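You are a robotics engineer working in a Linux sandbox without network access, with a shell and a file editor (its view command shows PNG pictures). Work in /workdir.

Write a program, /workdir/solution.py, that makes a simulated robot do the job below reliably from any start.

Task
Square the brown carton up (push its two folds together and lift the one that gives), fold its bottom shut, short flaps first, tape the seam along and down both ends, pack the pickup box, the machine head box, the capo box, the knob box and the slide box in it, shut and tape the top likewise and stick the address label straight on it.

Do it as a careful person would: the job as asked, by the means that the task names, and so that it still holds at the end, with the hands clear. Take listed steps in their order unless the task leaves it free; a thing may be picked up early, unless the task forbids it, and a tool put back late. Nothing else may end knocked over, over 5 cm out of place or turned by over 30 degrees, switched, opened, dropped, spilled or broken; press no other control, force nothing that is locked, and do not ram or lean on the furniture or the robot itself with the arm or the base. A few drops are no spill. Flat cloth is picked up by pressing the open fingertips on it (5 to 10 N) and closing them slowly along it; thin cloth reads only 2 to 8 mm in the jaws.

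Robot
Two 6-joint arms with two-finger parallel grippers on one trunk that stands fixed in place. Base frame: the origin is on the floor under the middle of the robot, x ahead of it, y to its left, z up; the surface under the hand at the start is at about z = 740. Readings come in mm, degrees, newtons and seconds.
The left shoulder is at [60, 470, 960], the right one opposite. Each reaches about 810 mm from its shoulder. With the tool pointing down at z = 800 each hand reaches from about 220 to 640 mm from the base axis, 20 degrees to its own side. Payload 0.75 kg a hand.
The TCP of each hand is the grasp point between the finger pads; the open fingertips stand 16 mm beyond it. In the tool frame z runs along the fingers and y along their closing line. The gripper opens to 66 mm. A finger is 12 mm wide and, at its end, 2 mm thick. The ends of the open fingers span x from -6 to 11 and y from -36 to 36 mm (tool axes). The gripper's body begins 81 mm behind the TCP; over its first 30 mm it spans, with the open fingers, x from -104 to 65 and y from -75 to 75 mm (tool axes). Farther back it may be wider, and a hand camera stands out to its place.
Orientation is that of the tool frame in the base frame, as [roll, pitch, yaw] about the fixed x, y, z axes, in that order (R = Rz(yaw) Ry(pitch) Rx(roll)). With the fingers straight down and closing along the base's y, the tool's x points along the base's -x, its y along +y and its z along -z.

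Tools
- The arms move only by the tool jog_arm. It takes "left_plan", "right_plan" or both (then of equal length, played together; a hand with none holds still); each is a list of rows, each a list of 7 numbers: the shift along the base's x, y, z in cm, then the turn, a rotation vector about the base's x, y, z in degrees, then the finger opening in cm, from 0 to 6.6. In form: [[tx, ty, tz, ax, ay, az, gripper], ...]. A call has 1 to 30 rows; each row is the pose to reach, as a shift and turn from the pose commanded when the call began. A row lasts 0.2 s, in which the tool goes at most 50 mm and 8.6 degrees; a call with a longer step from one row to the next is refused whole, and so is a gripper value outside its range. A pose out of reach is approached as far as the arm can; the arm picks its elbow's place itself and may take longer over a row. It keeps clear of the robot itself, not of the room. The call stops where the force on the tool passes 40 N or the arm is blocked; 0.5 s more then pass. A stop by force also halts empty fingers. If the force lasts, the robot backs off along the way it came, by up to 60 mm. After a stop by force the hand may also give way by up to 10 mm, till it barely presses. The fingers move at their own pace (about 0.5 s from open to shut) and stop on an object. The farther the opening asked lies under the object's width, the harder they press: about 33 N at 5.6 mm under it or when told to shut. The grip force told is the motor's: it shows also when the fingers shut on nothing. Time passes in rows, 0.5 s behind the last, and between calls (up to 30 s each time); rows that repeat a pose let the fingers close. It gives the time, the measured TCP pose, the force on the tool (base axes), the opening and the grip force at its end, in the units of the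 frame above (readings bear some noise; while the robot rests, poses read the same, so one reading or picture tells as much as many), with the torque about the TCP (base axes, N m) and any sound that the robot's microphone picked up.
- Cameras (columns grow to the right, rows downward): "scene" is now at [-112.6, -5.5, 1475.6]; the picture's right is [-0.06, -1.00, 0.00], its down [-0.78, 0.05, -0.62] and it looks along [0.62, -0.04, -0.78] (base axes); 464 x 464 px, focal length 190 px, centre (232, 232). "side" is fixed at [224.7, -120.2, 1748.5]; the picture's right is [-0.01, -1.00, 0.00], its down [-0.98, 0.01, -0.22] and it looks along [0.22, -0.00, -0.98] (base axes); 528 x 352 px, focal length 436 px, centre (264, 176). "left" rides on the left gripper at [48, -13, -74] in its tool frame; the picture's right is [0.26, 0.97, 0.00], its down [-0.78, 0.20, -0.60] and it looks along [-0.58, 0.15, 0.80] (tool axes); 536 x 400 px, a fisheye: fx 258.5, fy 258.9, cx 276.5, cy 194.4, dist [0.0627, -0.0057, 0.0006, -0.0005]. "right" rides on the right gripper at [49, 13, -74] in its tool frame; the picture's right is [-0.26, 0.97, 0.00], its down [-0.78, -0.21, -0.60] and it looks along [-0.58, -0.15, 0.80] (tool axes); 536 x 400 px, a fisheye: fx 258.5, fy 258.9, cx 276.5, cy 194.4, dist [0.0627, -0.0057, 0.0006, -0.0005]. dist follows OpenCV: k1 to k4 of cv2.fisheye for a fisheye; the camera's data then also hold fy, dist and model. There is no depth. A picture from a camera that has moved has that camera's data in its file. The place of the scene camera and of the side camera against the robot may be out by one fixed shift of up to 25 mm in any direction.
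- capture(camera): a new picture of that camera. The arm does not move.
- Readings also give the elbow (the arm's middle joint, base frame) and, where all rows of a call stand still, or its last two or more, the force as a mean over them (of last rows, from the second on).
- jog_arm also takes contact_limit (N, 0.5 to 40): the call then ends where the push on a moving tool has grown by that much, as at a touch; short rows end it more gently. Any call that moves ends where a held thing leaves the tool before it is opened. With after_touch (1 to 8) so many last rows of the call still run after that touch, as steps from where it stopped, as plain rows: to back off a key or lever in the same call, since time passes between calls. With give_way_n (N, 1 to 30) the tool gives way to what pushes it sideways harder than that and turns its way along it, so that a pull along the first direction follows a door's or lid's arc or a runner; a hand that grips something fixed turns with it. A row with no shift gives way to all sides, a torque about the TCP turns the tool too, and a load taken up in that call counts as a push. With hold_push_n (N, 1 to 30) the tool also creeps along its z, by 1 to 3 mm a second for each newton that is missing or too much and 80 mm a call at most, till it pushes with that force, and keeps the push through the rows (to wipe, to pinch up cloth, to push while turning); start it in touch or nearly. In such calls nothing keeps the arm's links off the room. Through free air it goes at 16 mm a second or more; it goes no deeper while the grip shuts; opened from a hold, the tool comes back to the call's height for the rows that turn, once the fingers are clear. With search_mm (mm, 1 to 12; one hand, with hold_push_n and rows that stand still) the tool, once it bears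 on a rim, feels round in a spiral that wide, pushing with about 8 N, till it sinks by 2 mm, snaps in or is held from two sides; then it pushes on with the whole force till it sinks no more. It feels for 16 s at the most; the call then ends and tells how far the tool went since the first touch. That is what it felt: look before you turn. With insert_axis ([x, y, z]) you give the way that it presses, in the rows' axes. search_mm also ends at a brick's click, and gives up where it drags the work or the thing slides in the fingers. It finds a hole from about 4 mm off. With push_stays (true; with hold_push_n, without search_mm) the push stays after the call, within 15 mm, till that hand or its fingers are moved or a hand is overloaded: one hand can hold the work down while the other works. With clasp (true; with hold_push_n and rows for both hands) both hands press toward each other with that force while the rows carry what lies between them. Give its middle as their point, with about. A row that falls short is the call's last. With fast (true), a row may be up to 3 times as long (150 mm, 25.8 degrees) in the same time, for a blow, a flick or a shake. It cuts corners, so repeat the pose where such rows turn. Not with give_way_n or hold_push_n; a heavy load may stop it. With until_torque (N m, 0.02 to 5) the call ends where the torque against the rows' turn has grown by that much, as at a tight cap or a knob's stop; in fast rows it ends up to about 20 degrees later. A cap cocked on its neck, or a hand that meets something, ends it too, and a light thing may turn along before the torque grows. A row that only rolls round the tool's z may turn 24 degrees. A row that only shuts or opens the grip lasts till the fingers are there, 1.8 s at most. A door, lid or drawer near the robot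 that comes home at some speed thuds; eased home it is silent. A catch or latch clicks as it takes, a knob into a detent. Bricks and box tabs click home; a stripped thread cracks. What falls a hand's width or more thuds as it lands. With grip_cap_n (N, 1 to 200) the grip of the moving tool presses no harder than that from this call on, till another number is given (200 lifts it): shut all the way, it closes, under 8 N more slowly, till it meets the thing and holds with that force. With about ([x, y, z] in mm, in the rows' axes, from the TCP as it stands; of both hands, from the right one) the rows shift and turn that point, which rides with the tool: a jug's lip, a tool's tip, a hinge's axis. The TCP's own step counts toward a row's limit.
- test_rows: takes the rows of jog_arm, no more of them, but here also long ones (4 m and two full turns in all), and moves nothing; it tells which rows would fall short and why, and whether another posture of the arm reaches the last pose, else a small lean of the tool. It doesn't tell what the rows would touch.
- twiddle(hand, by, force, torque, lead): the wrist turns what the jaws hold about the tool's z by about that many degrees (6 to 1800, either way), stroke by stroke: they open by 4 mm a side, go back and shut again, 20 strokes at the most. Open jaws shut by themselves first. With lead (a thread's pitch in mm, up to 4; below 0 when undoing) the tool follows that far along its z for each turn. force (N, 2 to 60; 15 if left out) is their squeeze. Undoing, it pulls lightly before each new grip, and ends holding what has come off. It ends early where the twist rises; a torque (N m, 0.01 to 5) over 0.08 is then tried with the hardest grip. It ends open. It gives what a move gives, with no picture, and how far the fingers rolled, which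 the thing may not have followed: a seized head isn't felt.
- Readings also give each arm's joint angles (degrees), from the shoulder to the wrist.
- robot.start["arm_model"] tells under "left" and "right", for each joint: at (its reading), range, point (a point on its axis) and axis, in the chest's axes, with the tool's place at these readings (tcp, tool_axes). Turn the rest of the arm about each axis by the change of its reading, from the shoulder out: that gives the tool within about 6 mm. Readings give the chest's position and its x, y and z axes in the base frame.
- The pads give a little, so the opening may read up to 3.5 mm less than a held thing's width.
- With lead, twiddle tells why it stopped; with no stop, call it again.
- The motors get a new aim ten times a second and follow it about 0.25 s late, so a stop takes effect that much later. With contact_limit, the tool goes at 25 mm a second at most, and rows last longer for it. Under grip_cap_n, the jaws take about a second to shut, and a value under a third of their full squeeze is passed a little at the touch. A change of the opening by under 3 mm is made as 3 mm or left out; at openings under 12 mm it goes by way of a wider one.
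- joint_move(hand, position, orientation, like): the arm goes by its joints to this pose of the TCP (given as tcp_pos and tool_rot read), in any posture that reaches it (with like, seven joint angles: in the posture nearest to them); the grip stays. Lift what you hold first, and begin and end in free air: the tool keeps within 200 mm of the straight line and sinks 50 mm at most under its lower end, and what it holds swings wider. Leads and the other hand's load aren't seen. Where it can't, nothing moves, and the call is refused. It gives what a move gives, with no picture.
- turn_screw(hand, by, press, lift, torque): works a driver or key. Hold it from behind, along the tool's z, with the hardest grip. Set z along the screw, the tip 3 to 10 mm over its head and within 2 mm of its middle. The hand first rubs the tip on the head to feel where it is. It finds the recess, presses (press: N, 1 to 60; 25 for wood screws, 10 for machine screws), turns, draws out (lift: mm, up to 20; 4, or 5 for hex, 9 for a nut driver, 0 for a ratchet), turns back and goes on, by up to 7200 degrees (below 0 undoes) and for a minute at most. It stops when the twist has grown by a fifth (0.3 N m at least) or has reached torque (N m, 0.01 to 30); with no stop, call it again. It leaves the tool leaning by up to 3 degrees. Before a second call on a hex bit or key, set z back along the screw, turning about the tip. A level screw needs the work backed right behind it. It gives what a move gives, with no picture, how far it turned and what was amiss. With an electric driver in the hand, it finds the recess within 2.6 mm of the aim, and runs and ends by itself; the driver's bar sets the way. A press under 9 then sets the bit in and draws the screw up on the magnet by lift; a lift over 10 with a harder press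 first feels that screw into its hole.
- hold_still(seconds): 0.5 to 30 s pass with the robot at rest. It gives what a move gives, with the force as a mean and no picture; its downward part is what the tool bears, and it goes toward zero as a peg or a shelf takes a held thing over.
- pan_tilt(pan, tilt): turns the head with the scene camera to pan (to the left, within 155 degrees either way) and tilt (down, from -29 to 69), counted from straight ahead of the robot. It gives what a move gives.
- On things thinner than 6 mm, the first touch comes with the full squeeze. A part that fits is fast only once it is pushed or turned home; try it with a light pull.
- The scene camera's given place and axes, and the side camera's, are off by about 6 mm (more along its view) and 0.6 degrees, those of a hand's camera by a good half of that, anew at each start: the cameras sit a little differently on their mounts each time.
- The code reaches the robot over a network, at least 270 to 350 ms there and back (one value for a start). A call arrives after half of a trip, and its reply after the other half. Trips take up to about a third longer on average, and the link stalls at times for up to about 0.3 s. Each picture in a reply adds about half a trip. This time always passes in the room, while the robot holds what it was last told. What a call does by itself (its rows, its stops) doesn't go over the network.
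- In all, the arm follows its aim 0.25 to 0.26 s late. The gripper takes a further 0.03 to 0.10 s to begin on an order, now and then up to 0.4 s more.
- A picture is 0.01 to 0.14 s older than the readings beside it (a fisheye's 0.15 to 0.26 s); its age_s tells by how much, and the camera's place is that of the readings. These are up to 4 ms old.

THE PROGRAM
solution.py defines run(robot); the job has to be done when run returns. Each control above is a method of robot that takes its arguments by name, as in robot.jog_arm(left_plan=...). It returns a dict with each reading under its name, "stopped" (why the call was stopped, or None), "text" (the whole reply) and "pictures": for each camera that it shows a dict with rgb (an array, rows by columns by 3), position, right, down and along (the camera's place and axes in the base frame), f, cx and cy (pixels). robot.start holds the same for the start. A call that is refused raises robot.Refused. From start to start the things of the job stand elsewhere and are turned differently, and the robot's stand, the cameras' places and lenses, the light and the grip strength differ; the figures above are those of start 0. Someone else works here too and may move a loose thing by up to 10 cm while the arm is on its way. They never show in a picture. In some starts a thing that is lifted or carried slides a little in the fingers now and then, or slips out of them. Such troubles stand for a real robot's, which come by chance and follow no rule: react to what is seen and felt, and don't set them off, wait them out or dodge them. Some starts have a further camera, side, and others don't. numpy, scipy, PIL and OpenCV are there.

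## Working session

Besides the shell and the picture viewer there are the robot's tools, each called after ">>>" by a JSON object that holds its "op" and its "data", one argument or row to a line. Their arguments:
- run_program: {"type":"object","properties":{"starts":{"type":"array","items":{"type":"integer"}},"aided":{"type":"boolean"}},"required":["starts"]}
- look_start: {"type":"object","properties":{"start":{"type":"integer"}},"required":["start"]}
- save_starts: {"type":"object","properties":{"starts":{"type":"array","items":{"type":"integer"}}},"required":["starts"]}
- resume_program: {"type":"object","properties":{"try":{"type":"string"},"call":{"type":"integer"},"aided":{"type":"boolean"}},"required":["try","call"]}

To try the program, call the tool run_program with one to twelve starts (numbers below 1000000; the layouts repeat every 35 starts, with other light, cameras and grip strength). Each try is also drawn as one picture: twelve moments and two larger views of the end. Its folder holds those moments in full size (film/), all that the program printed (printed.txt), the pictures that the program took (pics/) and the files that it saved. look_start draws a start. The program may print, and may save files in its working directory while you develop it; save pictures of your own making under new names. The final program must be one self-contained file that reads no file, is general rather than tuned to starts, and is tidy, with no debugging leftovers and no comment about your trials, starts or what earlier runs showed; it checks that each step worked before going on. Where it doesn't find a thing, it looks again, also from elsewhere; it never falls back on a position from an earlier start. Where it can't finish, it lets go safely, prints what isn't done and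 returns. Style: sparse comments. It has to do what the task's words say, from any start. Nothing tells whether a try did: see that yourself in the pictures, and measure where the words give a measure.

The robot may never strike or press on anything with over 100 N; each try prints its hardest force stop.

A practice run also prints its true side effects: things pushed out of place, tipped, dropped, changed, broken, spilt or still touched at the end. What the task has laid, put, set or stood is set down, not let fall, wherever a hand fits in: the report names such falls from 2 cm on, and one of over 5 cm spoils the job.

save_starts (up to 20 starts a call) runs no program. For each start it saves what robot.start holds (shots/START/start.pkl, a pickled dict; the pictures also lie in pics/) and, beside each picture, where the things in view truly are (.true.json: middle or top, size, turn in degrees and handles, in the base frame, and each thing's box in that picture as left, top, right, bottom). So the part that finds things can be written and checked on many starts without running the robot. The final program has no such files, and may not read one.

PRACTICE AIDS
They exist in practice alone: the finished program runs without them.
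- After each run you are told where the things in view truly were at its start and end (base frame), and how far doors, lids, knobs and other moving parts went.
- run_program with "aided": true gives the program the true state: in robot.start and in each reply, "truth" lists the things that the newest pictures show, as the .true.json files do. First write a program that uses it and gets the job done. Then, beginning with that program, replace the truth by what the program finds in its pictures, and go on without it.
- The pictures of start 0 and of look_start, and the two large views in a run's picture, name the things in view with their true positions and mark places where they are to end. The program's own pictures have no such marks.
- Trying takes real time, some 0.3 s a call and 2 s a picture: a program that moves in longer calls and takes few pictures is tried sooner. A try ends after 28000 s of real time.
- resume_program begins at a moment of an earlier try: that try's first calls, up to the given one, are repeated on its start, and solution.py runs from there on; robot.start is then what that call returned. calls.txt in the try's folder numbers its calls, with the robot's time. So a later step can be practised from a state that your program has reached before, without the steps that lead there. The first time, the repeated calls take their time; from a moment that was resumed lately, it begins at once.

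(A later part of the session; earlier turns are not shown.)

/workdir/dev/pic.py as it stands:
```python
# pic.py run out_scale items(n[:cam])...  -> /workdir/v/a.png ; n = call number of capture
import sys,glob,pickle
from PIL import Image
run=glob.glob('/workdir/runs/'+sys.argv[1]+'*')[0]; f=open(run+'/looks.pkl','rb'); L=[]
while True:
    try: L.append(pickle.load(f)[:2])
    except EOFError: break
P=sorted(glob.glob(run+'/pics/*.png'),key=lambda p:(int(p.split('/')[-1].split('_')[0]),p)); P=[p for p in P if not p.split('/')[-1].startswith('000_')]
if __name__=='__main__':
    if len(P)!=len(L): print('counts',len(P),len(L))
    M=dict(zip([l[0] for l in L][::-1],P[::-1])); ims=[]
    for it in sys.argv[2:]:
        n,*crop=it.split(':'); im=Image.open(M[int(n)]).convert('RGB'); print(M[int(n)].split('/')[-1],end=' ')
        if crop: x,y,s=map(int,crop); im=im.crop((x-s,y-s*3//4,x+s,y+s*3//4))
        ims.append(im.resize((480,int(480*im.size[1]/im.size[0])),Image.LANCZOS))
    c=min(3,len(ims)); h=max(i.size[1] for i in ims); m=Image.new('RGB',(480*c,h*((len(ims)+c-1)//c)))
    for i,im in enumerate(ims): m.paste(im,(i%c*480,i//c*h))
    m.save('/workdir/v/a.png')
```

```bash
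cd /workdir; for s in 2 26 3 0; do echo "== $s"; awk '/===== 2/,/===== 3/' runs/082_start$s/log.txt | grep -vE "see (pickup|machine|capo|knob|slide)|begin aim|alt|in the way" | cut -c1-230 | awk '!seen[substr($0,1,22)]++' | head -36; grep site runs/082_start$s/log.txt; done
```

```text
== 2
===== 2 square the carton up t 308.0 call 153
  see carton #157 253/2 [373.4 -46.6 740. ] -102 L skew 2(2.0) flaps [-0.  0.  0.  0.]([0.0, None, 0.1, None]) err[ 6.2 -5.2] -0.7
begin set_stop left 1.2 [1] 10 [36.  33.  95.  41.  48.1 -4. ]
begin set_stop right 11.1 [1] 3 [  -6.8    9.8  148.1 -105.5  -46.3   30.9]
  see carton #167 209/1 [373.8 -46.8 740. ] -102 L skew 2(2.0) flaps [-0.  0.  0.  0.]([0.0, 0.1, None, None]) err[ 6.6 -5.4] -0.7
felt #172 l e[1.9 1.5 4.9] F[ -8.4 -10.1  14.4] w0  | C[367, -42, 742] yaw-101 tilt0 lbf=0 ltf=0 lw=2 rbf=0.1 rtf=-0 
stop #173 l e[1.1 1.2 4.9] F[-8.9 -9.3 14.2] w0  | C[367, -47, 742] yaw-101 tilt0 ftf=0 lbf=0 ltf=0 lw=2 rbf=0.1 rtf=-0 
STOP stopped in row 7 (right hand): the force on the tool passed its limit at 58 N (the readings are from after the stop); the commanded pose is now the measured one []
MISHAP stopped in row 7 (right hand): the force on the tool passed its limit at 58 N (the readings are from after the stop); the commanded pose is now the measured one
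  see carton #184 251/1 [372.7 -52.9 740. ] -102 L skew 2(2.0) flaps [-0.  0.  0.  0.]([0.0, None, 0.1, None]) err[ 6.7 -4.7] 0.0
  see carton #194 207/3 [373.  -52.9 740. ] -102 L skew 2(2.0) flaps [-0.  0.  0.  0.]([0.0, 0.0, None, None]) err[ 7.  -4.8] 0.0
felt #199 l e[ 1.4 -1.1  4.8] F[ -7.9 -10.   10.8] w0  | C[367, -48, 742] yaw-102 tilt0 lbf=0 ltf=0 lw=2 rbf=0 rtf=-0 
stop #200 l e[1.6 2.9 7.1] F[-4.5 -5.2  9.6] w0  | C[368, -54, 742] yaw-102 tilt0 ftf=0 lbf=0 ltf=0 lw=2 rbf=0 rtf=-0 
STOP stopped in row 8 (right hand): the force on the tool passed its limit at 47 N (the readings are from after the stop); the commanded pose is now the measured one []
  see carton #211 247/1 [373.6 -59.3 740. ] -103 L skew 2(2.0) flaps [-0.  0.  0.  0.]([0.0, None, 0.1, None]) err[ 6.6 -5.1] -0.8
begin set_stop right 23.1 [1] 3 [  -9.9    9.1  149.6 -106.5  -46.8   29.7]
  see carton #218 208/2 [374.1 -59.5 740. ] -103 L skew 2(2.0) flaps [-0.  0.  0.  0.]([0.0, 0.0, None, None]) err[ 7.1 -5.4] -0.8
felt #223 l e[0.1 0.8 4.9] F[ -8.4 -12.9  13.3] w0  | C[368, -55, 742] yaw-102 tilt0 lbf=0 ltf=0 lw=2 rbf=0 rtf=-0 
stop #224 l e[1.1 3.1 7.1] F[-5.9 -5.6 10.2] w0  | C[368, -59, 742] yaw-103 tilt0 ftf=0 lbf=0 ltf=0 lw=2 rbf=0 rtf=-0 
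  see carton #235 246/1 [373.8 -64.9 740. ] -104 L skew 3(2.0) flaps [-0.  0.  0.  0.]([0.0, None, 0.1, None]) err[ 6. -5.] -0.6
begin set_stop right 34.0 [1] 3 [ -11.3    8.6  150.5 -106.7  -46.9   29. ]
  see carton #244 201/3 [374.3 -65.  740. ] -104 L skew 2(2.0) flaps [-0.  0.  0.  0.]([0.0, 0.0, None, None]) err[ 6.5 -5.1] -0.6
felt #249 l e[-0.4  2.4  4.9] F[-4.8 -8.7 10.1] w0  | C[368, -60, 742] yaw-103 tilt0 lbf=0 ltf=0 lw=2 rbf=0 rtf=-0 
stop #250 l e[-0.5  3.4  4.9] F[-10.1 -10.6  12.5] w0  | C[368, -64, 742] yaw-103 tilt0 ftf=0 lbf=0 ltf=0 lw=2 rbf=0 rtf=-0 
  see carton #261 243/1 [373.5 -69.1 740. ] -104 L skew 2(2.0) flaps [-0.  0.  0.  0.]([0.0, None, 0.1, None]) err[ 5.7 -5.2] -0.7
begin set_stop right 45.6 [1] 3 [ -12.5    8.6  150.6 -107.5  -47.3   28.8]
  see carton #271 200/3 [373.8 -69.2 740. ] -104 L skew 2(2.0) flaps [-0.  0.  0.  0.]([0.0, 0.0, None, None]) err[ 5.9 -5.3] -0.7
felt #276 l e[ 1.5 -0.7  4.9] F[-7.  -9.5 11.2] w0  | C[368, -64, 742] yaw-103 tilt0 lbf=0 ltf=0 lw=2 rbf=0 rtf=-0 
stop #277 l e[1.7 2.7 7.1] F[-5.4 -6.2  9.4] w0  | C[369, -70, 742] yaw-104 tilt0 ftf=0 lbf=0 ltf=0 lw=2 rbf=0 rtf=-0 
  see carton #288 243/1 [374.2 -75.8 740. ] -105 L skew 2(2.0) flaps [-0.  0.  0.  0.]([0.0, None, 0.1, None]) err[ 6.5 -5.2] -0.6
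begin set_stop right 58.5 [1] 3 [ -14.2    8.1  151.5 -107.8  -47.4   28.1]
  see carton #297 198/0 [374.5 -75.6 740. ] -104 L skew 2(2.0) flaps [-0.  0.  0.  0.]([0.0, 0.0, None, None]) err[ 6.8 -5. ] -0.5
felt #302 l e[0.1 2.9 4.8] F[-8.1 -9.7 12.9] w0  | C[369, -71, 742] yaw-104 tilt0 lbf=0 ltf=0 lw=2 rbf=0 rtf=-0 
stop #303 l e[-0.5  2.8  4.6] F[-7.5 -8.9 11.4] w0  | C[368, -75, 742] yaw-104 tilt0 ftf=0 lbf=0 ltf=0 lw=2 rbf=0 rtf=-0 
  see carton #314 236/3 [373.6 -80.3 740. ] -105 L skew 2(2.0) flaps [-0.  0.  0.  0.]([0.0, None, 0.1, None]) err[ 5.9 -5.6] -0.7
begin set_stop right inf None 3 None
site standing 16 [ 378. -182.  740.] -52 68
site lying 24 [ 452. -170.  740.] -66 60
site flat 29 [370. -40. 740.] -104 45
== 26
===== 2 square the carton up t 503.3 call 262
  see carton #266 258/1 [ 377.9 -259.3  740. ] -95 L skew 2(2.0) flaps [-0.  0.  0.  0.]([None, None, 0.1, 0.0]) err[-3.9 -1.5] -0.4
begin set_stop left 38.3 [8] 10 [  59.1   55.    52.1    8.    41.4 -105.7]
begin set_stop right 3.0 [1] 3 [ -40.6   26.   116.7   33.3   70.9 -150.6]
  see carton #274 201/2 [ 377.3 -259.6  740. ] -95 L skew 2(2.0) flaps [-0.  0.  0.  0.]([0.0, -0.0, 0.1, 0.0]) err[-4.5 -1.8] -0.3
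felt #278 l e[ 3.6 -1.   5.1] F[-7.9 -5.7  4.9] w0  | C[383, -258, 742] yaw-95 tilt0 fbf=0.1 lbf=0 ltf=0 lw=2 rbf=-0 rtf=-0 
stop #279 l e[2.4 1.3 7.2] F[-5.8 -3.1  5.1] w0  | C[383, -265, 742] yaw-96 tilt0 fbf=0.1 lbf=0 ltf=0 lw=2 rbf=-0 rtf=-0 
touch #280 l e[-0.8  6.4  6.9] F[-13.6  -4.5   8.9] w0 r e[13.5  7.9  7.4] F[15.5  2.   8.6] w66  | C[386, -262, 742] yaw-97 tilt0 fbf=0.1 lbf=0 ltf=0 lw=2 rbf=-0 rtf=-0 
lifted #282 l e[-11.   19.7   6.4] F[-12.4  -0.5   5.5] w0 r e[5.9 3.  3.5] F[9.3 3.9 1.9] w66  | C[397, -254, 742] yaw-98 tilt0 fbf=0.1 lbf=0 ltf=0 lw=42.8 rbf=-0 rtf=-0 
swung #283 l e[-4.6  5.8  4. ] F[ 0.2  4.3 -3.5] w0 r e[1.4 2.6 3.2] F[5.5 3.2 2.5] w66  | C[386, -258, 742] yaw-97 tilt0 fbf=0.1 lbf=0 ltf=0 lw=88.1 rbf=-0 rtf=-0 
  see carton #291 243/3 [ 379.5 -260.1  740. ] -96 L skew 28(27.4) flaps [-0.  0.  0.  0.]([None, -0.0, None, 0.0]) err[-4.2 -1.5] -0.5
begin set_stop left inf None 10 None
WHY q1-7 follow5/10 follow4/10 far
MISHAP the left arm can't work at [ 397. -103.  769.]
  see carton #295 239/5 [ 379.6 -260.   740. ] -96 L skew 28(27.4) flaps [0. 0. 0. 0.]([None, -0.0, None, 0.0]) err[-4.2 -1.4] -0.4
  see carton #299 239/6 [ 379.5 -260.   740. ] -96 L skew 28(27.4) flaps [ 0. -0. -0.  0.]([None, -0.0, None, 0.0]) err[-4.3 -1.4] -0.4
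  see carton #303 240/4 [ 379.5 -260.   740. ] -96 L skew 28(27.4) flaps [ 0. -0. -0.  0.]([None, -0.0, None, 0.0]) err[-4.2 -1.4] -0.4
  see carton #307 242/5 [ 379.7 -260.   740. ] -96 L skew 28(27.4) flaps [ 0. -0. -0.  0.]([None, -0.0, None, 0.0]) err[-4.  -1.5] -0.5
  see carton #311 245/2 [ 379.7 -259.9  740. ] -97 L skew 28(27.4) flaps [ 0. -0. -0. -0.]([None, -0.0, None, 0.0]) err[-4.1 -1.3] -0.5
  see carton #315 241/5 [ 379.6 -260.1  740. ] -96 L skew 28(27.4) flaps [ 0. -0. -0. -0.]([None, -0.0, None, 0.0]) err[-4.2 -1.5] -0.4
  see carton #319 238/4 [ 379.5 -260.1  740. ] -96 L skew 28(27.4) flaps [ 0. -0. -0. -0.]([None, -0.0, None, 0.0]) err[-4.3 -1.5] -0.4
  see carton #323 238/6 [ 379.5 -260.2  740. ] -96 L skew 28(27.4) flaps [ 0. -0. -0. -0.]([None, -0.0, None, 0.0]) err[-4.2 -1.6] -0.4
site standing 18 [ 378. -182.  740.] -52 37
site lying 42 [ 422. -200.  740.] -66 23
site flat 107 [ 370. -250.  740.] -96 7
== 3
===== 2 square the carton up t 444.5 call 245
  see carton #249 225/38 [ 415.1 -201.8  740. ] -90 L skew 2(None) flaps [0. 0. 0. 0.]([None, -0.0, None, 0.0]) err[ 5.1 -0.8] 0.3
begin set_stop left 20.6 [8] 10 [  56.    46.3   69.5    6.6   34.2 -106.9]
begin set_stop right 0.7 [1] 3 [ -28.2   30.4  107.1   42.3   73.9 -139.8]
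  see carton #255 203/25 [ 414.4 -201.5  740. ] -90 L skew 2(2.0) flaps [0. 0. 0. 0.]([0.0, -0.0, None, None]) err[ 4.4 -0.5] 0.4
felt #260 l e[ 2.8 -1.   6.5] F[-14.3  -8.3  12.5] w0  | C[411, -201, 742] yaw-90 tilt0 fbf=0.1 lbf=0 ltf=0 lw=2 rbf=-0 rtf=-0 
stop #261 l e[1.5 1.1 6.5] F[-11.7  -6.6   8.5] w0  | C[411, -208, 742] yaw-90 tilt0 fbf=0.1 lbf=0 ltf=0 lw=2 rbf=-0 rtf=-0 
touch #262 l e[1.8 3.  6.3] F[-14.7  -6.1  13.2] w0 r e[17.4  3.6  5.9] F[18.3  3.3  2.6] w66  | C[412, -208, 742] yaw-91 tilt0 btf=0 lbf=0 ltf=0 lw=2 rbf=-0 rtf=-0 
lifted #264 l e[-4.3 12.1  6.2] F[-14.7  -2.   14.3] w0 r e[10.6  2.6  6.1] F[12.4  4.6  5.7] w66  | C[418, -203, 742] yaw-92 tilt0 btf=0 lbf=0 ltf=0 lw=44.7 rbf=-0 rtf=-0 
swung #265 l e[-3.9  8.6  4.9] F[ 0.   3.3 -2.3] w0 r e[5.2 1.6 2.4] F[ 6.   5.  -0.3] w66  | C[412, -202, 743] yaw-93 tilt1 btf=0 lbf=0 ltf=0 lw=88.4 rbf=-0 rtf=-0 
  see carton #273 191/17 [ 416.1 -203.3  740. ] -92 L skew 28(None) flaps [ 0.  0.  0. -0.]([0.0, -0.0, None, 0.0]) err[ 6.1 -1.8] -0.3
begin set_stop left 38.4 [8] 10 [  54.9   47.6   66.8    9.5   36.2 -112.3]
  see carton #279 177/18 [ 415.8 -203.   740. ] -92 L skew 28(28.0) flaps [ 0.  0.  0. -0.]([0.0, -0.0, None, None]) err[ 5.8 -1.5] -0.2
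felt #284 l e[ 2.6 -0.6  6.1] F[-9.2 -7.2  8.2] w0  | C[411, -202, 742] yaw-92 tilt0 lbf=0 ltf=0 lw=28 rbf=-0 rtf=-0 
stop #285 l e[ 3.7  1.8 12.4] F[-7.7 -5.5  9.4] w0  | C[412, -207, 742] yaw-93 tilt0 fbf=0.4 lbf=0 ltf=0 lw=22.8 rbf=-0 rtf=-0 
arc #287 l e[2.3 2.  4.9] F[-11.3  -6.    6.3] w0 r e[12.   7.8  7.5] F[14.1 -0.4  5.4] w46  | C[416, -213, 742] yaw-91 tilt0 btf=0 lbf=0 ltf=0 lw=90.9 rbf=-0 rtf=-0 
cradled #289 l e[2.2 2.2 4.9] F[-9.3 -4.9  6. ] w0 r e[ 8.7  8.1 13.4] F[13.2 -2.7 20. ] w46  | C[416, -213, 742] yaw-91 tilt0 btf=0 lbf=0 ltf=0 lw=91.3 rbf=-0 rtf=-0 
begin crease left 1.7 [3] 9 [ 74.1  25.7 112.1  59.7 -33.8 -39.9]
  see carton #298 179/13 [ 421.2 -214.8  740. ] -91 L skew 95(95.0) flaps [-1.  1. -3. -5.]([0.0, -0.0, 0.4, 0.0]) err[ 5.2 -2. ] -0.2
creased #301 l e[ 4.2 -9.3 -1.2] F[-6.1 -6.2  4. ] w0 r e[ 2.3  8.1 11.2] F[ 2.6  1.9 14.1] w47  | C[447, -224, 742] yaw-107 tilt0 bbf=-7.2 btf=0 fbf=0.4 lbf=55.7 lw=97.2 rbf=-0 rtf=-0 
STOP stopped in row 3 (right hand): the held thing left the tool; the commanded pose is now the measured one []
  see carton #312 205/12 [ 453.7 -220.3  740. ] -108 L skew 81(80.6) flaps [50.  1. -2. -3.]([28.9, -0.0, None, -1.3])
begin set_stop left inf None 10 None
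WHY far
MISHAP the left arm can't work at [502. -69. 769.]
  see carton #316 215/13 [ 454.  -220.2  740. ] -108 L skew 81(80.6) flaps [50.  1. -3. -5.]([28.9, -0.0, None, -1.3])
  see carton #320 208/13 [ 454.  -220.1  740. ] -108 L skew 81(80.6) flaps [51.  1. -3. -4.]([28.9, -0.0, None, -1.3])
begin clasp left 42.3 [19] 30 [ 41.9  55.5  53.3  55.4  44.8 -24.5]
begin clasp right 1.0 [0] 30 [-10.9  12.1 130.8  69.3  56.1 -41.5]
clasp1 #324 l e[-18.   11.8  -0.1] F[-15.5  -8.7   3.4] w0 r e[ 9.3  3.4 -2.7] F[14.2 -4.3  3.5] w0  | C[457, -204, 743] yaw-108 tilt1 btf=0 lbf=28.8 ltf=0 lw=81.2 rbf=-0 rtf=-0 
clasp2 #325 l e[-18.1  13.6  -0.7] F[-9.1  1.8 -1.1] w0 r e[10.7  6.6 -2.7] F[12.8 -0.1  1. ] w0  | C[411, -190, 747] yaw-90 tilt3 btf=0 lbf=28.7 ltf=0 lw=78.1 rbf=-0 rtf=-0 
clasp3 #326 l e[-18.1  11.8  -1.5] F[-16.4  -7.6   7.1] w0 r e[11.3  8.3 -3.1] F[17.5  2.6  3.4] w0  | C[411, -189, 743] yaw-90 tilt2 btf=0 lbf=28.5 ltf=0 lw=78.9 rbf=-0 rtf=-0 
eased #327 l e[-2.4  0.3 -2.7] F[ 3.4  2.7 -3.7] w0 r e[ 0.4  1.5 -1.6] F[ 1.1 -3.1  1.4] w0  | C[412, -189, 743] yaw-90 tilt2 btf=0 lbf=28.5 ltf=0 lw=78.7 rbf=-0 rtf=-0 
let go #328 l e[-0.1  0.1 -0.1] F[ 2.5  3.1 -3.2] w0 r e[-0.  -0.1 -0.4] F[-0.3 -0.9 -3.1] w0  | C[412, -189, 743] yaw-90 tilt2 lbf=28.5 ltf=0 lw=78.7 rbf=-0 rtf=-0 
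  see carton #334 155/38 [ 419.2 -190.2  740. ] -90 L skew 79(78.7) flaps [49.  1.  5. -6.]([28.5, -0.0, None, -1.2])
begin set_stop left 26.2 [8] 10 [  54.8   45.    72.1    8.3   33.2 -109.5]
site standing 18 [ 378. -182.  740.] -52 83
site lying 24 [ 452. -170.  740.] -59 31
site flat 44 [ 410. -205.  740.] -88 21
== 0
===== 2 square the carton up t 482.8 call 250
  see carton #254 310/0 [ 393.1 -231.5  740. ] -96 L skew 3(None) flaps [-0.  0.  0. -0.]([None, 0.0, 0.1, 0.0]) err[-2.7 -2.9] 0.1
begin set_stop left 10.4 [8] 10 [  54.5   50.7   60.5   15.9   39.2 -117. ]
begin set_stop right 4.2 [1] 3 [ -38.1   24.7  118.6   43.4   69.1 -148.1]
  see carton #263 261/0 [ 393.1 -231.5  740. ] -96 L skew 2(2.0) flaps [-0.  0.  0. -0.]([0.0, 0.0, None, None]) err[-2.6 -2.9] 0.1
felt #268 l e[1.4 1.7 4. ] F[-4.5 -3.5  3. ] w0  | C[396, -229, 742] yaw-96 tilt0 fbf=0.1 lbf=0 ltf=0 lw=2 rbf=0 rtf=-0 
stop #269 l e[1.6 1.6 6.4] F[-6.2 -5.   4.9] w0  | C[396, -237, 742] yaw-96 tilt0 fbf=0.1 lbf=0 ltf=0 lw=2 rbf=0 rtf=-0 
touch #270 l e[-2.1  7.8  5.9] F[-13.5  -5.5   8.1] w0 r e[13.2  6.8  6.6] F[16.1  2.3  3.9] w66  | C[401, -233, 742] yaw-97 tilt0 fbf=0.1 lbf=0 ltf=0 lw=2 rbf=0 rtf=-0 
lifted #272 l e[-11.2  19.2   5.4] F[-11.4  -1.4   5.6] w0 r e[6.2 2.6 3.5] F[8.7 3.6 0.7] w66  | C[410, -226, 742] yaw-98 tilt0 fbf=0.1 lbf=0 ltf=0 lw=43.4 rbf=0 rtf=-0 
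swung #273 l e[-5.4  7.4  3.6] F[-1.4  3.7 -4.4] w0 r e[3.4 0.3 2.2] F[6.3 2.2 1.4] w66  | C[400, -229, 742] yaw-97 tilt0 fbf=0.1 lbf=0 ltf=0 lw=88.2 rbf=0 rtf=-0 
  see carton #281 258/2 [ 396.  -234.4  740. ] -97 L skew 28(None) flaps [-0.  0.  0. -0.]([None, 0.0, None, 0.0]) err[-2.8 -4.8] -0.8
begin set_stop left 11.5 [8] 10 [  54.1   52.1   57.7   16.4   40.8 -118.3]
begin set_stop right 0.8 [0] 6 [-39.9  18.4 117.2  47.5  83.4 -54.6]
  see carton #288 233/2 [ 396.5 -233.7  740. ] -97 L skew 27(27.5) flaps [-0.  0.  0. -0.]([0.0, 0.0, 0.1, None]) err[-2.2 -4.1] -0.7
felt #293 l e[2.5 0.4 4.1] F[-7.9 -5.5  4.1] w0  | C[399, -230, 742] yaw-96 tilt0 fbf=0.1 lbf=0 ltf=0 lw=27.5 rbf=0 rtf=-0 
stop #294 l e[2.1 0.9 3. ] F[-3.  -2.2  3.2] w0  | C[399, -238, 742] yaw-97 tilt0 fbf=0.1 lbf=0 ltf=0 lw=26.4 rbf=0 rtf=-0 
arc #296 l e[2.8 1.7 2.7] F[-12.   -7.8   8.9] w0 r e[11.8  7.3  7.9] F[17.7 -1.4  8.6] w46  | C[401, -246, 743] yaw-96 tilt1 bbf=0 lbf=0 ltf=0 lw=92.5 rbf=0 rtf=-0 
cradled #297 l e[2.6 2.2 2.7] F[-12.3  -7.4   6.4] w0 r e[10.   7.6 10.6] F[17.2 -5.3 21.7] w46  | C[401, -246, 743] yaw-96 tilt1 bbf=0 lbf=0 ltf=0 lw=92.9 rbf=0 rtf=-0 
begin crease left 1.8 [6] 9 [ 70.7  25.7 107.7  72.1 -26.6 -53.8]
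  see carton #306 179/17 [ 398.5 -248.8  740. ] -96 L skew 96(96.8) flaps [ 2. -1. -2.  0.]([0.0, 0.0, 0.1, 0.0]) err[-2.2 -2.2] 0.1
begin crease left 2.7 [4] 9 [ 69.3  27.4 108.   51.5 -25.7 -38.2]
creased #309 l e[ 6.1 -8.7  2.2] F[-3.6 -7.1  3.7] w0 r e[2.7 7.9 8.5] F[ 2.2  2.3 11.7] w45  | C[431, -259, 742] yaw-112 tilt0 bbf=-7.4 btf=0 fbf=0.1 lbf=49.8 lw=98.7 rbf=0 rtf=-0 
STOP stopped in row 3 (right hand): the held thing left the tool; the commanded pose is now the measured one []
  see carton #320 201/10 [ 432. -257.  740.] -113 L skew 79(None) flaps [48. -0. -2. -4.]([25.6, 0.0, None, -1.3])
begin set_stop left inf None 10 None
WHY far
MISHAP the left arm can't work at [ 495. -112.  769.]
  see carton #324 197/11 [ 431.7 -256.9  740. ] -113 L skew 79(None) flaps [47. -0. -1. -3.]([25.6, 0.0, None, -1.3])
  see carton #328 203/13 [ 431.8 -256.9  740. ] -113 L skew 79(None) flaps [45. -0. -2. -4.]([25.6, 0.0, None, -1.3])
begin clasp left inf None 30 None
WHY follow2/17 far
  see carton #332 196/11 [ 431.8 -257.1  740. ] -113 L skew 79(None) flaps [44. -0. -2. -3.]([25.6, 0.0, None, -1.3])
  see carton #336 206/12 [ 432. -257.  740.] -113 L skew 79(None) flaps [42. -0. -3. -4.]([25.6, 0.0, None, -1.3])
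  see carton #340 203/14 [ 432.1 -257.1  740. ] -113 L skew 79(None) flaps [40. -1. -2. -4.]([25.6, 0.0, None, -1.3])
  see carton #344 198/11 [ 431.9 -256.7  740. ] -113 L skew 79(None) flaps [38. -0. -2. -3.]([25.6, 0.0, None, -1.3])
  see carton #348 200/13 [ 432.  -256.8  740. ] -113 L skew 79(None) flaps [36. -1. -2. -4.]([25.6, 0.0, None, -1.3])
site standing 16 [ 378. -182.  740.] -52 123
site lying 19 [ 452. -170.  740.] -66 61
site flat 41 [ 390. -220.  740.] -96 54
```

```bash
cd /workdir; for d in runs/06* runs/07* runs/082*; do if grep -q "^creased" $d/log.txt 2>/dev/null; then echo "== $d"; grep -E "^cradled|^creased" -A0 $d/log.txt | grep -v "^--" | cut -c1-215 | sed -E 's/ (btf|fbf|rbf|rtf|ltf|ftf)=[-0-9.]*//g; s/#[0-9]+ //' | head -6; fi; done
```

```text
== runs/060_start20
cradled t206 l e[-5.   5.8  4.5] F[-7.2 -3.9 10. ] w0 r e[-4.1  5.4 18.6] F[ 1.2 -4.8 19.6] w46  | bbf=0 lbf=0 lw=90.1 
creased t226 l e[ 2.1 -5.1 -5.3] F[-5.6 -7.   2.6] w0 r e[ 0.1  9.5 17.8] F[ 3.4  1.6 17.5] w46  | C[473, -75, 742] yaw-100 tilt0 bbf=0 lbf=76.1 lw=87.5 
== runs/062_start20
cradled t315 l e[-4.3  5.4  4.2] F[-7.3 -3.4  5.7] w0 r e[-1.3  5.2 18.4] F[ 5.8 -3.2 19.8] w46  | C[452, -70, 743] yaw-92 tilt0 bbf=0 lbf=0 lw=89.7 
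creased t347 l e[ 4.1 -7.  -7.3] F[-2.9 -7.4  1.8] w0 r e[-1.1  6.  17.8] F[ 2.6  0.1 20.2] w46  | C[459, -69, 742] yaw-95 tilt0 bbf=-0 lbf=94.7 lw=88.3 
== runs/072_start20
cradled l e[-3.8  4.2  2.9] F[-5.5 -1.3  7.3] w0 r e[-2.7  5.  16.3] F[ 5.  -0.5 20.4] w46  | C[434, -72, 743] yaw-92 tilt0 bbf=0 lbf=0 lw=91.4 
creased l e[ 2.6 -6.5 -3.7] F[-4.7 -7.5  2.8] w0 r e[-1.1  6.9 16.3] F[ 2.4  0.4 18.3] w46  | C[443, -70, 742] yaw-96 tilt0 bbf=-0.1 lbf=90.4 lw=89.5 
== runs/073_start22
cradled l e[-4.2  6.7  3.1] F[-3.2  1.2  5.5] w0 r e[-2.1  4.6 17. ] F[ 5.  -3.6 20.7] w46  | C[408, -125, 743] yaw-91 tilt0 lbf=0 lw=89.7 
creased l e[-4.6 -3.8 -8.5] F[-16.4 -11.4   3.3] w0 r e[ 7.3 14.4 16.1] F[10.7  2.9 21.2] w48  | C[440, -132, 742] yaw-103 tilt0 bbf=4.5 lbf=60.1 lw=87.2 
== runs/074_start22
cradled l e[3.  1.5 3.8] F[-8.2 -6.6  5. ] w0 r e[ 1.9  6.  17.1] F[ 8.8 -4.2 21.3] w46  | C[417, -127, 743] yaw-91 tilt1 lbf=0 lw=90.2 
creased l e[ 0.9 -5.5 -5.9] F[-11.9  -9.5   2.5] w0 r e[ 3.3  9.1 16.4] F[ 7.3  1.7 18.8] w46  | C[435, -123, 742] yaw-98 tilt0 bbf=1.2 lbf=82.1 lw=87.6 
== runs/075_start13
cradled l e[-0.9  5.2  3.1] F[-5.4 -3.5  3.6] w0 r e[-1.6  5.1 17.2] F[ 8.  -5.6 24. ] w46  | C[418, -144, 742] yaw-97 tilt0 lbf=0 lw=91.3 
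creased l e[ 1.1 -5.3 -5.2] F[-9.  -9.8  2.6] w0 r e[-1.   8.5 16.8] F[ 7.1  0.7 26.3] w46  | C[432, -141, 742] yaw-103 tilt0 bbf=-0.2 lbf=89 lw=89.3 
== runs/075_start22
cradled l e[0.7 2.4 3.3] F[-8.8 -6.8  9. ] w0 r e[-3.1  2.4 17. ] F[ 2.4 -3.1 19.4] w46  | C[412, -127, 743] yaw-89 tilt0 lbf=0 lw=91.2 
creased l e[ 2.  -6.9 -4.9] F[-6.3 -6.2  1.7] w0 r e[ 0.7  6.7 16.3] F[ 2.4  0.2 18.4] w47  | C[434, -124, 742] yaw-99 tilt0 bbf=-1.9 lbf=76.2 lw=87.6 
cradled l e[-0.2  1.6  3.3] F[-9.4 -9.4  9.3] w0 r e[ 2.2  8.  17.2] F[13.7 -6.  25.2] w48  | C[432, -131, 743] yaw-98 tilt1 bbf=-1.2 lbf=37.3 lw=89.5 
creased l e[ 0.4 -5.2 -5.1] F[-7.9 -9.5  3. ] w0 r e[-0.6  9.3 16.5] F[ 4.9  0.8 21.7] w46  | C[443, -129, 742] yaw-103 tilt0 bbf=-0.6 lbf=92.1 lw=89.3 
== runs/075_start26
cradled l e[-3.4  6.7  3.4] F[-10.1  -4.1   5.9] w0 r e[-2.4  6.7 17. ] F[16.1 -6.  31.7] w48  | C[386, -195, 742] yaw-105 tilt0 lbf=0 lw=91.5 
creased l e[ 4.7 -7.7 -3.8] F[ -5.7 -10.    1.8] w0 r e[-4.1  9.8 16.9] F[ 4.2  2.5 22.2] w47  | C[400, -199, 742] yaw-112 tilt0 bbf=-1.3 lbf=84 lw=92.3 
== runs/075_start3
cradled l e[1.9 3.4 3.7] F[-8.9 -3.7  6.2] w0 r e[ 5.6  7.4 17.9] F[13.4 -6.2 24.4] w47  | C[418, -211, 742] yaw-91 tilt1 lbf=0 lw=89.9 
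creased l e[  4.6 -10.8  -3.9] F[-6.7 -6.7  2.5] w0 r e[-0.2  8.8 16.9] F[ 2.1  0.9 20.5] w48  | C[430, -211, 742] yaw-96 tilt0 bbf=-1.3 lbf=84.4 lw=92.3 
== runs/082_start0
cradled l e[2.6 2.2 2.7] F[-12.3  -7.4   6.4] w0 r e[10.   7.6 10.6] F[17.2 -5.3 21.7] w46  | C[401, -246, 743] yaw-96 tilt1 bbf=0 lbf=0 lw=92.9 
creased l e[ 6.1 -8.7  2.2] F[-3.6 -7.1  3.7] w0 r e[2.7 7.9 8.5] F[ 2.2  2.3 11.7] w45  | C[431, -259, 742] yaw-112 tilt0 bbf=-7.4 lbf=49.8 lw=98.7 
== runs/082_start13
cradled l e[0.  4.6 3.3] F[-8.8 -5.5  5.4] w0 r e[ 1.9  4.4 12.8] F[ 8.3 -4.3 19.6] w45  | C[416, -145, 743] yaw-97 tilt0 lbf=0 lw=92 
creased l e[ 3.2 -7.  -3.8] F[-4.5 -6.8  2.3] w0 r e[ 0.5  7.7 11.9] F[ 2.3  1.9 17.7] w46  | C[432, -147, 742] yaw-104 tilt0 bbf=-1.1 lbf=84.7 lw=92.3 
cradled l e[-4.2  7.2  3.8] F[-6.  -4.7  5.1] w0 r e[-4.7  6.  17.5] F[ 3.5 -3.7 22.9] w46  | C[431, -146, 742] yaw-105 tilt0 bbf=-1.1 lbf=41.6 lw=92 
creased l e[-1.9 -2.4 -4.8] F[ -9.2 -10.1   2.2] w0 r e[-2.6  9.2 17.7] F[ 6.  -0.4 24.3] w46  | C[446, -146, 742] yaw-112 tilt0 bbf=-0.8 lbf=91.2 lw=89.2 
== runs/082_start3
cradled l e[2.2 2.2 4.9] F[-9.3 -4.9  6. ] w0 r e[ 8.7  8.1 13.4] F[13.2 -2.7 20. ] w46  | C[416, -213, 742] yaw-91 tilt0 lbf=0 lw=91.3 
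creased l e[ 4.2 -9.3 -1.2] F[-6.1 -6.2  4. ] w0 r e[ 2.3  8.1 11.2] F[ 2.6  1.9 14.1] w47  | C[447, -224, 742] yaw-107 tilt0 bbf=-7.2 lbf=55.7 lw=97.2 
cradled l e[3.2 1.3 4.9] F[-10.5  -6.2   7.7] w0 r e[ 9.  7. 13.] F[13.7 -4.8 22.5] w47  | C[417, -203, 743] yaw-88 tilt1 bbf=-1.2 lbf=28.2 lw=92.6 
creased l e[ 4.8 -9.5 -0.7] F[-5.2 -5.8  2.4] w0 r e[ 2.   7.2 10.6] F[ 2.   2.2 13.5] w46  | C[446, -210, 742] yaw-104 tilt0 bbf=-8 lbf=53.1 lw=98.3 
== runs/082_start4
cradled l e[-0.8  6.6  3.7] F[-4.7 -4.6  5.9] w0 r e[-0.6  6.8 15.2] F[ 4.9 -2.8 22.8] w47  | C[415, -128, 742] yaw-96 tilt0 bbf=0 lbf=0 lw=91.4 
creased l e[ 0.2 -4.7 -4.9] F[-9.4 -8.9  2.5] w0 r e[ 1.  10.  15.3] F[ 6.8  1.9 22.6] w46  | C[428, -126, 742] yaw-102 tilt0 bbf=0.1 lbf=90.6 lw=88.8 
cradled l e[-2.5  5.2  3.9] F[-12.2  -9.2   9.7] w0 r e[ 6.2 10.   9.9] F[17.5  2.1 23.4] w47  | C[428, -140, 743] yaw-102 tilt0 bbf=0.1 lbf=45.3 lw=91.9 
creased l e[ 3.  -4.1 -3. ] F[-4.5 -7.3  2.7] w0 r e[1.2 6.8 9.4] F[ 3.6  2.5 13.6] w46  | C[457, -152, 742] yaw-118 tilt0 bbf=-5.4 lbf=65.1 lw=94.6 
== runs/082_start6
cradled l e[0.4 4.9 4.9] F[-5.7 -0.4  2.7] w0 r e[ 5.1  4.  11.4] F[ 6.4 -3.6 20. ] w47  | C[456, -217, 742] yaw-88 tilt0 lbf=0 lw=90.3 
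creased l e[-1.8  1.6 -4.9] F[-9.2 -4.4  1.3] w0 r e[ 2.   5.5 11.9] F[2.8 1.6 0.2] w45  | C[497, -291, 759] yaw-86 tilt8 bbf=-2.2 lbf=5.8 lw=130.9 
cradled l e[2.  1.9 2.8] F[-7.2 -3.4  5.8] w0 r e[ 3.7  6.  18.3] F[ 4.1 -4.3 20.2] w46  | C[440, -201, 742] yaw-81 tilt0 lbf=0.3 lw=88.8 
creased l e[  2.3 -10.8  -2.4] F[ 0.8 -4.2 -3. ] w0 r e[ 4.3  8.1 17.9] F[ 4.7  2.1 19.9] w46  | C[451, -197, 742] yaw-86 tilt0 bbf=-1.2 lbf=84.7 lw=87.6 
== runs/082_start8
cradled l e[-0.2  5.   5.1] F[-7.1 -8.1 10.7] w0 r e[-3.4  5.  17.9] F[ 4.2 -4.4 21.2] w47  | C[422, -118, 742] yaw-97 tilt0 lbf=0 lw=91.5 
creased l e[ 1.7 -5.6 -4. ] F[-6.9 -8.1  2.3] w0 r e[-1.8  7.6 17.7] F[ 5.  -0.2 20.6] w46  | C[432, -116, 742] yaw-101 tilt0 bbf=-0.2 lbf=91.7 lw=89.3 
```

```bash
cd /workdir; for d in runs/07[2-5]* runs/082*; do if grep -q "^upended" $d/log.txt 2>/dev/null; then echo "== $d"; awk '/===== 3/,/===== 4/' $d/log.txt | grep -E "see carton|^upended|swerve|STOP|MISH" | cut -c1-200 | sed -E 's/ (btf|rbf|rtf|ltf|ftf)=[-0-9.]*//g; s/#[0-9]+ //' | head -5; fi; done
```

```text
== runs/072_start20
  see carton 222/30 [437.8 -78.9 740. ] -98 L skew 83(83.6) flaps [50. -2. -3. -6.]([45.4, 0.0, -3.3, -0.1])
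upended r e[-0.8 -0.2  0. ] F[-2.1  0.   1.5] w2  | C[314, -216, 872] yaw-52 tilt87 bbf=-2.6 fbf=-3.8 lbf=45.2 lw=83.1 
  see carton 137/11 [ 378.  -179.7  922. ] -52 S skew 84(83.1) flaps [52.  0. -5.  2.]([45.1, 0.0, -3.8, 0.0]) err[-4.7 -4.4] 0.1
== runs/073_start22
  see carton 240/12 [ 425.1 -123.1  740. ] -99 L skew 79(79.1) flaps [49.  0. -3. -2.]([31.6, 0.0, None, 0.7])
upended r e[0.9 1.1 2. ] F[-2.5  1.7  1.8] w3  | C[309, -219, 872] yaw-52 tilt87 bbf=-2.4 fbf=-4.4 lbf=31.2 lw=78.5 
  see carton 146/4 [ 379.6 -181.1  922. ] -52 S skew 79(78.4) flaps [33.  0. -4. -1.]([31.1, 0.0, -4.4, 0.2]) err[-1.5  0.7] 0.3
== runs/074_start22
  see carton 251/12 [ 430.3 -125.7  740. ] -100 L skew 82(82.1) flaps [50.  1. -2. -4.]([41.4, 0.0, None, 1.0])
upended r e[0.5 0.9 5.6] F[-2.5  1.1  1.1] w3  | C[312, -224, 878] yaw-52 tilt87 bbf=-2 fbf=-3.6 lbf=41.1 lw=82.5 
  see carton 148/5 [ 379.9 -182.   922. ] -52 S skew 83(82.5) flaps [42.  1. -3. -1.]([41.0, 0.0, -3.6, 0.4]) err[0.7 0.9] -0.1
== runs/075_start13
  see carton 182/8 [ 425.2 -144.3  740. ] -104 L skew 84(83.7) flaps [48.  1. -3. -2.]([44.8, 0.0, None, -0.4])
upended r e[ 0.1 -0.7  2.3] F[-2.1  0.4  1. ] w2  | C[317, -222, 874] yaw-52 tilt87 bbf=-2 fbf=-2.6 lbf=44.6 lw=84.1 
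  see carton 136/11 [ 382.4 -179.9  922. ] -52 S skew 84(84.1) flaps [47.  0. -2.  2.]([44.6, 0.0, -2.7, 0.6]) err[-4.7  0.6] -0.5
== runs/075_start22
  see carton 227/14 [ 442.9 -129.6  740. ] -103 L skew 84(83.9) flaps [50.  1. -2. -5.]([46.2, -0.0, None, -0.6])
upended r e[ 0.1 -0.8  4. ] F[-3.5  2.4  0.6] w3  | C[313, -225, 874] yaw-52 tilt86 bbf=-3.1 fbf=-2.9 lbf=46 lw=84.1 
  see carton 147/7 [ 380.4 -181.5  922. ] -52 S skew 84(84.0) flaps [56.  0. -2. -1.]([45.9, -0.0, -2.9, -0.0]) err[0.5 0.8] 0.1
== runs/075_start26
  see carton 183/21 [ 397.1 -198.5  740. ] -113 L skew 82(82.3) flaps [43.  1. -6. -8.]([41.4, -0.0, None, -1.3])
upended r e[ 5.2 11.7 32. ] F[ 0.5  3.1 30.9] w3  | C[446, -281, 859] yaw-55 tilt62 bbf=-20.9 fbf=-1.4 lbf=31.7 lw=125.7 
STOP stopped in row 3 (right hand): the force on the tool passed its limit at 40 N (the readings are from after the stop); the commanded pose is now the measured one []
MISHAP stopped in row 3 (right hand): the force on the tool passed its limit at 40 N (the readings are from after the stop); the commanded pose is now the measured one
  see carton 86/81 [ 349.6 -287.   740. ] -152 L skew 91(None) flaps [29.  3.  5. 10.]([32.0, -0.0, -0.9, -7.0]) err[ 5.5 -2. ] -92.2
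== runs/075_start3
  see carton 194/10 [ 432.8 -206.4  740. ] -97 L skew 84(84.1) flaps [50.  1. -3. -4.]([41.7, -0.0, None, -1.2])
upended r e[-0.3 -0.1 -1.7] F[-0.6  0.5  1.1] w2  | C[310, -222, 873] yaw-52 tilt87 bbf=-2.4 fbf=-3.1 lbf=41.5 lw=83.2 
  see carton 140/8 [ 383.7 -182.8  922. ] -52 S skew 83(83.1) flaps [42. -0. -3.  0.]([41.5, -0.0, -3.1, -0.3]) err[ 3.9 -0.5] 0.5
== runs/082_start0
  see carton 208/13 [ 431.8 -256.9  740. ] -113 L skew 79(None) flaps [35. -0. -2. -3.]([25.6, 0.0, None, -1.3])
swerve [0 0 0] 0
upended r e[0.3 0.4 0.1] F[-2.4  0.7  2.5] w2  | C[303, -206, 873] yaw-52 tilt89 bbf=-1 fbf=-4.4 lbf=24.9 lw=75.4 
  see carton 217/3 [ 375.9 -174.7  922. ] -52 S skew 76(75.3) flaps [26. -0. -5.  1.]([24.8, 0.0, -4.4, 0.3]) err[-3.6 -4.6] -0.0
== runs/082_start13
  see carton 191/11 [ 440.2 -152.3  740. ] -112 L skew 84(84.0) flaps [47.  3. -6. -3.]([46.8, 0.0, None, -0.8])
swerve [0 0 0] 0
upended r e[ 2.  -0.5  0.6] F[-2.3  1.2  2. ] w2  | C[309, -217, 877] yaw-52 tilt89 bbf=-0.9 fbf=-4.5 lbf=45.5 lw=82.6 
  see carton 125/11 [ 372. -170.  922.] -53 S skew 83(82.5) flaps [47.  1. -4.  0.]([45.5, 0.0, -4.6, -0.7]) err[-5.5 -0.8] -0.6
== runs/082_start3
  see carton 198/12 [ 453.5 -204.6  740. ] -104 L skew 81(80.5) flaps [51.  1. -3. -6.]([29.2, -0.0, None, -1.3])
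swerve [0 0 0] 0
upended r e[ 0.  -0.1 -2.4] F[-2.1 -0.1  1.8] w2  | C[306, -215, 871] yaw-52 tilt87 bbf=-2.7 fbf=-3.3 lbf=28.9 lw=79.4 
  see carton 159/8 [ 380.6 -179.7  922. ] -52 S skew 80(79.3) flaps [29. -0. -3.  1.]([28.8, -0.0, -3.4, 0.2]) err[ 4.5 -1. ] 0.2
== runs/082_start4
  see carton 207/5 [ 461.1 -150.4  740. ] -118 L skew 84(83.8) flaps [47.  2. -3. -5.]([45.5, 0.0, None, -1.1])
swerve [0 0 0] 0
upended r e[-8.3 -8.1 35.3] F[-8.6 -4.  27.7] w3  | C[426, -228, 839] yaw-52 tilt54 bbf=-24.6 fbf=-1.6 lbf=44.4 lw=118.3 
  see carton 105/44 [ 360.2 -257.9  740. ] -146 L skew 92(None) flaps [ 6.  2.  2. 13.]([35.0, -0.0, None, -9.4]) err[ 9.6 -5.8] -92.3
swerve [0 0 0] 0
== runs/082_start6
  see carton 232/8 [ 451.7 -192.   740. ] -86 L skew 86(85.6) flaps [49. -0.  1. -4.]([42.1, -0.0, None, -1.1])
swerve [0 0 0] 0
upended r e[-0.3 -0.6 -2.4] F[-1.1  0.1  0.9] w2  | C[308, -225, 875] yaw-53 tilt88 bbf=-2 fbf=-2 lbf=42 lw=84.3 
  see carton 148/4 [ 379.8 -180.3  922. ] -53 S skew 85(84.3) flaps [43.  0. -2.  1.]([42.0, -0.0, -2.0, 0.0]) err[2.2 2.7] 0.3
== runs/082_start8
  see carton 174/14 [ 432.  -120.8  740. ] -102 L skew 84(84.0) flaps [49.  2. -3. -7.]([46.0, -0.0, None, -0.2])
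swerve [0 0 0] 0
upended r e[-0.3  0.  -2.6] F[-1.3 -0.3  3. ] w2  | C[307, -222, 872] yaw-53 tilt88 bbf=-1 fbf=-3.6 lbf=45.8 lw=83.5 
  see carton 105/1 [ 380.5 -181.6  922. ] -53 S skew 83(83.5) flaps [47.  0. -3. -1.]([45.8, -0.0, -3.6, 0.8]) err[ 1.7 -1. ] 0.4
```

```bash
cd /workdir; for d in runs/075_start26 runs/082_start4 runs/082_start0 runs/082_start13 runs/082_start8; do echo "== $d"; awk '/===== 3/,/===== 4/' $d/log.txt | grep -vE "see (pickup|machine|capo|knob|slide)|begin aim|in the way" | cut -c1-200 | head -5; done; grep -n "" runs/082_start4/calls.txt | sed -n '/^3[0-9][0-9]:/p' | head -0; grep -E "CHECKPOINT 3|^upended" runs/082_start4/log.txt | cut -c1-60
```

```text
== runs/075_start26
===== 3 stand it bottom up t 797.1 call 429
    alt -0.001 0.88 0.89
    alt -0.001 0.88 0.89
  see carton #433 183/21 [ 397.1 -198.5  740. ] -113 L skew 82(82.3) flaps [43.  1. -6. -8.]([41.4, -0.0, None, -1.3])
begin step right 6.8 [11] 16 [ 86.6  41.5  90.1 -60.3 108.1  46.3]
== runs/082_start4
===== 3 stand it bottom up t 693.0 call 364
  see carton #368 207/5 [ 461.1 -150.4  740. ] -118 L skew 84(83.8) flaps [47.  2. -3. -5.]([45.5, 0.0, None, -1.1])
swerve [0 0 0] 0
begin step right 2.8 [1] 16 [ 81.7  49.3  84.  -76.6 104.   43.6]
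upended #377 r e[-8.3 -8.1 35.3] F[-8.6 -4.  27.7] w3  | C[426, -228, 839] yaw-52 tilt54 bbf=-24.6 btf=-0 fbf=-1.6 lbf=44.4 lw=118.3 rbf=0 
== runs/082_start0
===== 3 stand it bottom up t 626.1 call 348
  see carton #352 208/13 [ 431.8 -256.9  740. ] -113 L skew 79(None) flaps [35. -0. -2. -3.]([25.6, 0.0, None, -1.3])
swerve [0 0 0] 0
begin step right 3.7 [11] 16 [ 78.8  33.2 107.6 -56.  100.6  52.4]
upended #360 r e[0.3 0.4 0.1] F[-2.4  0.7  2.5] w2  | C[303, -206, 873] yaw-52 tilt89 bbf=-1 btf=0 fbf=-4.4 lbf=24.9 lw=75.4 rbf=0 
== runs/082_start13
===== 3 stand it bottom up t 740.9 call 397
  see carton #401 191/11 [ 440.2 -152.3  740. ] -112 L skew 84(84.0) flaps [47.  3. -6. -3.]([46.8, 0.0, None, -0.8])
swerve [0 0 0] 0
begin step right 3.9 [9] 16 [ 82.8  36.9  98.5 -67.5  93.3  48.3]
upended #410 r e[ 2.  -0.5  0.6] F[-2.3  1.2  2. ] w2  | C[309, -217, 877] yaw-52 tilt89 bbf=-0.9 btf=0 fbf=-4.5 lbf=45.5 lw=82.6 rbf=0 
== runs/082_start8
===== 3 stand it bottom up t 569.7 call 296
  see carton #300 174/14 [ 432.  -120.8  740. ] -102 L skew 84(84.0) flaps [49.  2. -3. -7.]([46.0, -0.0, None, -0.2])
swerve [0 0 0] 0
begin step right 3.5 [11] 16 [ 84.5  44.2  83.9 -65.6 103.7  41.2]
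upended #309 r e[-0.3  0.  -2.6] F[-1.3 -0.3  3. ] w2  | C[307, -222, 872] yaw-53 tilt88 bbf=-1 btf=0 fbf=-3.6 lbf=45.8 lw=83.5 rbf=-0 
CHECKPOINT 3 364
upended #377 r e[-8.3 -8.1 35.3] F[-8.6 -4.  27.7] w3  | C[4
```

```bash
cd /workdir; sed -n '369,380p' runs/082_start4/calls.txt | cut -c1-260; ls runs/082_start4/film; python3 dev/pic.py 082_start4 365 366 367 368
```

```text
369 707.7 s jog_arm
370 708.8 s jog_arm
371 709.8 s jog_arm
372 710.8 s jog_arm
373 713.1 s jog_arm
374 714.3 s jog_arm
375 721.1 s jog_arm
376 723.4 s jog_arm
377 724.8 s jog_arm
378 726.5 s jog_arm
379 728.8 s jog_arm
380 732.8 s jog_arm
00_0s.png
01_59s.png
02_124s.png
03_194s.png
04_259s.png
05_338s.png
06_456s.png
07_529s.png
08_610s.png
09_693s.png
10_762s.png
11_774s.png
388_scene.png 389_side.png 390_left.png 391_right.png 
```

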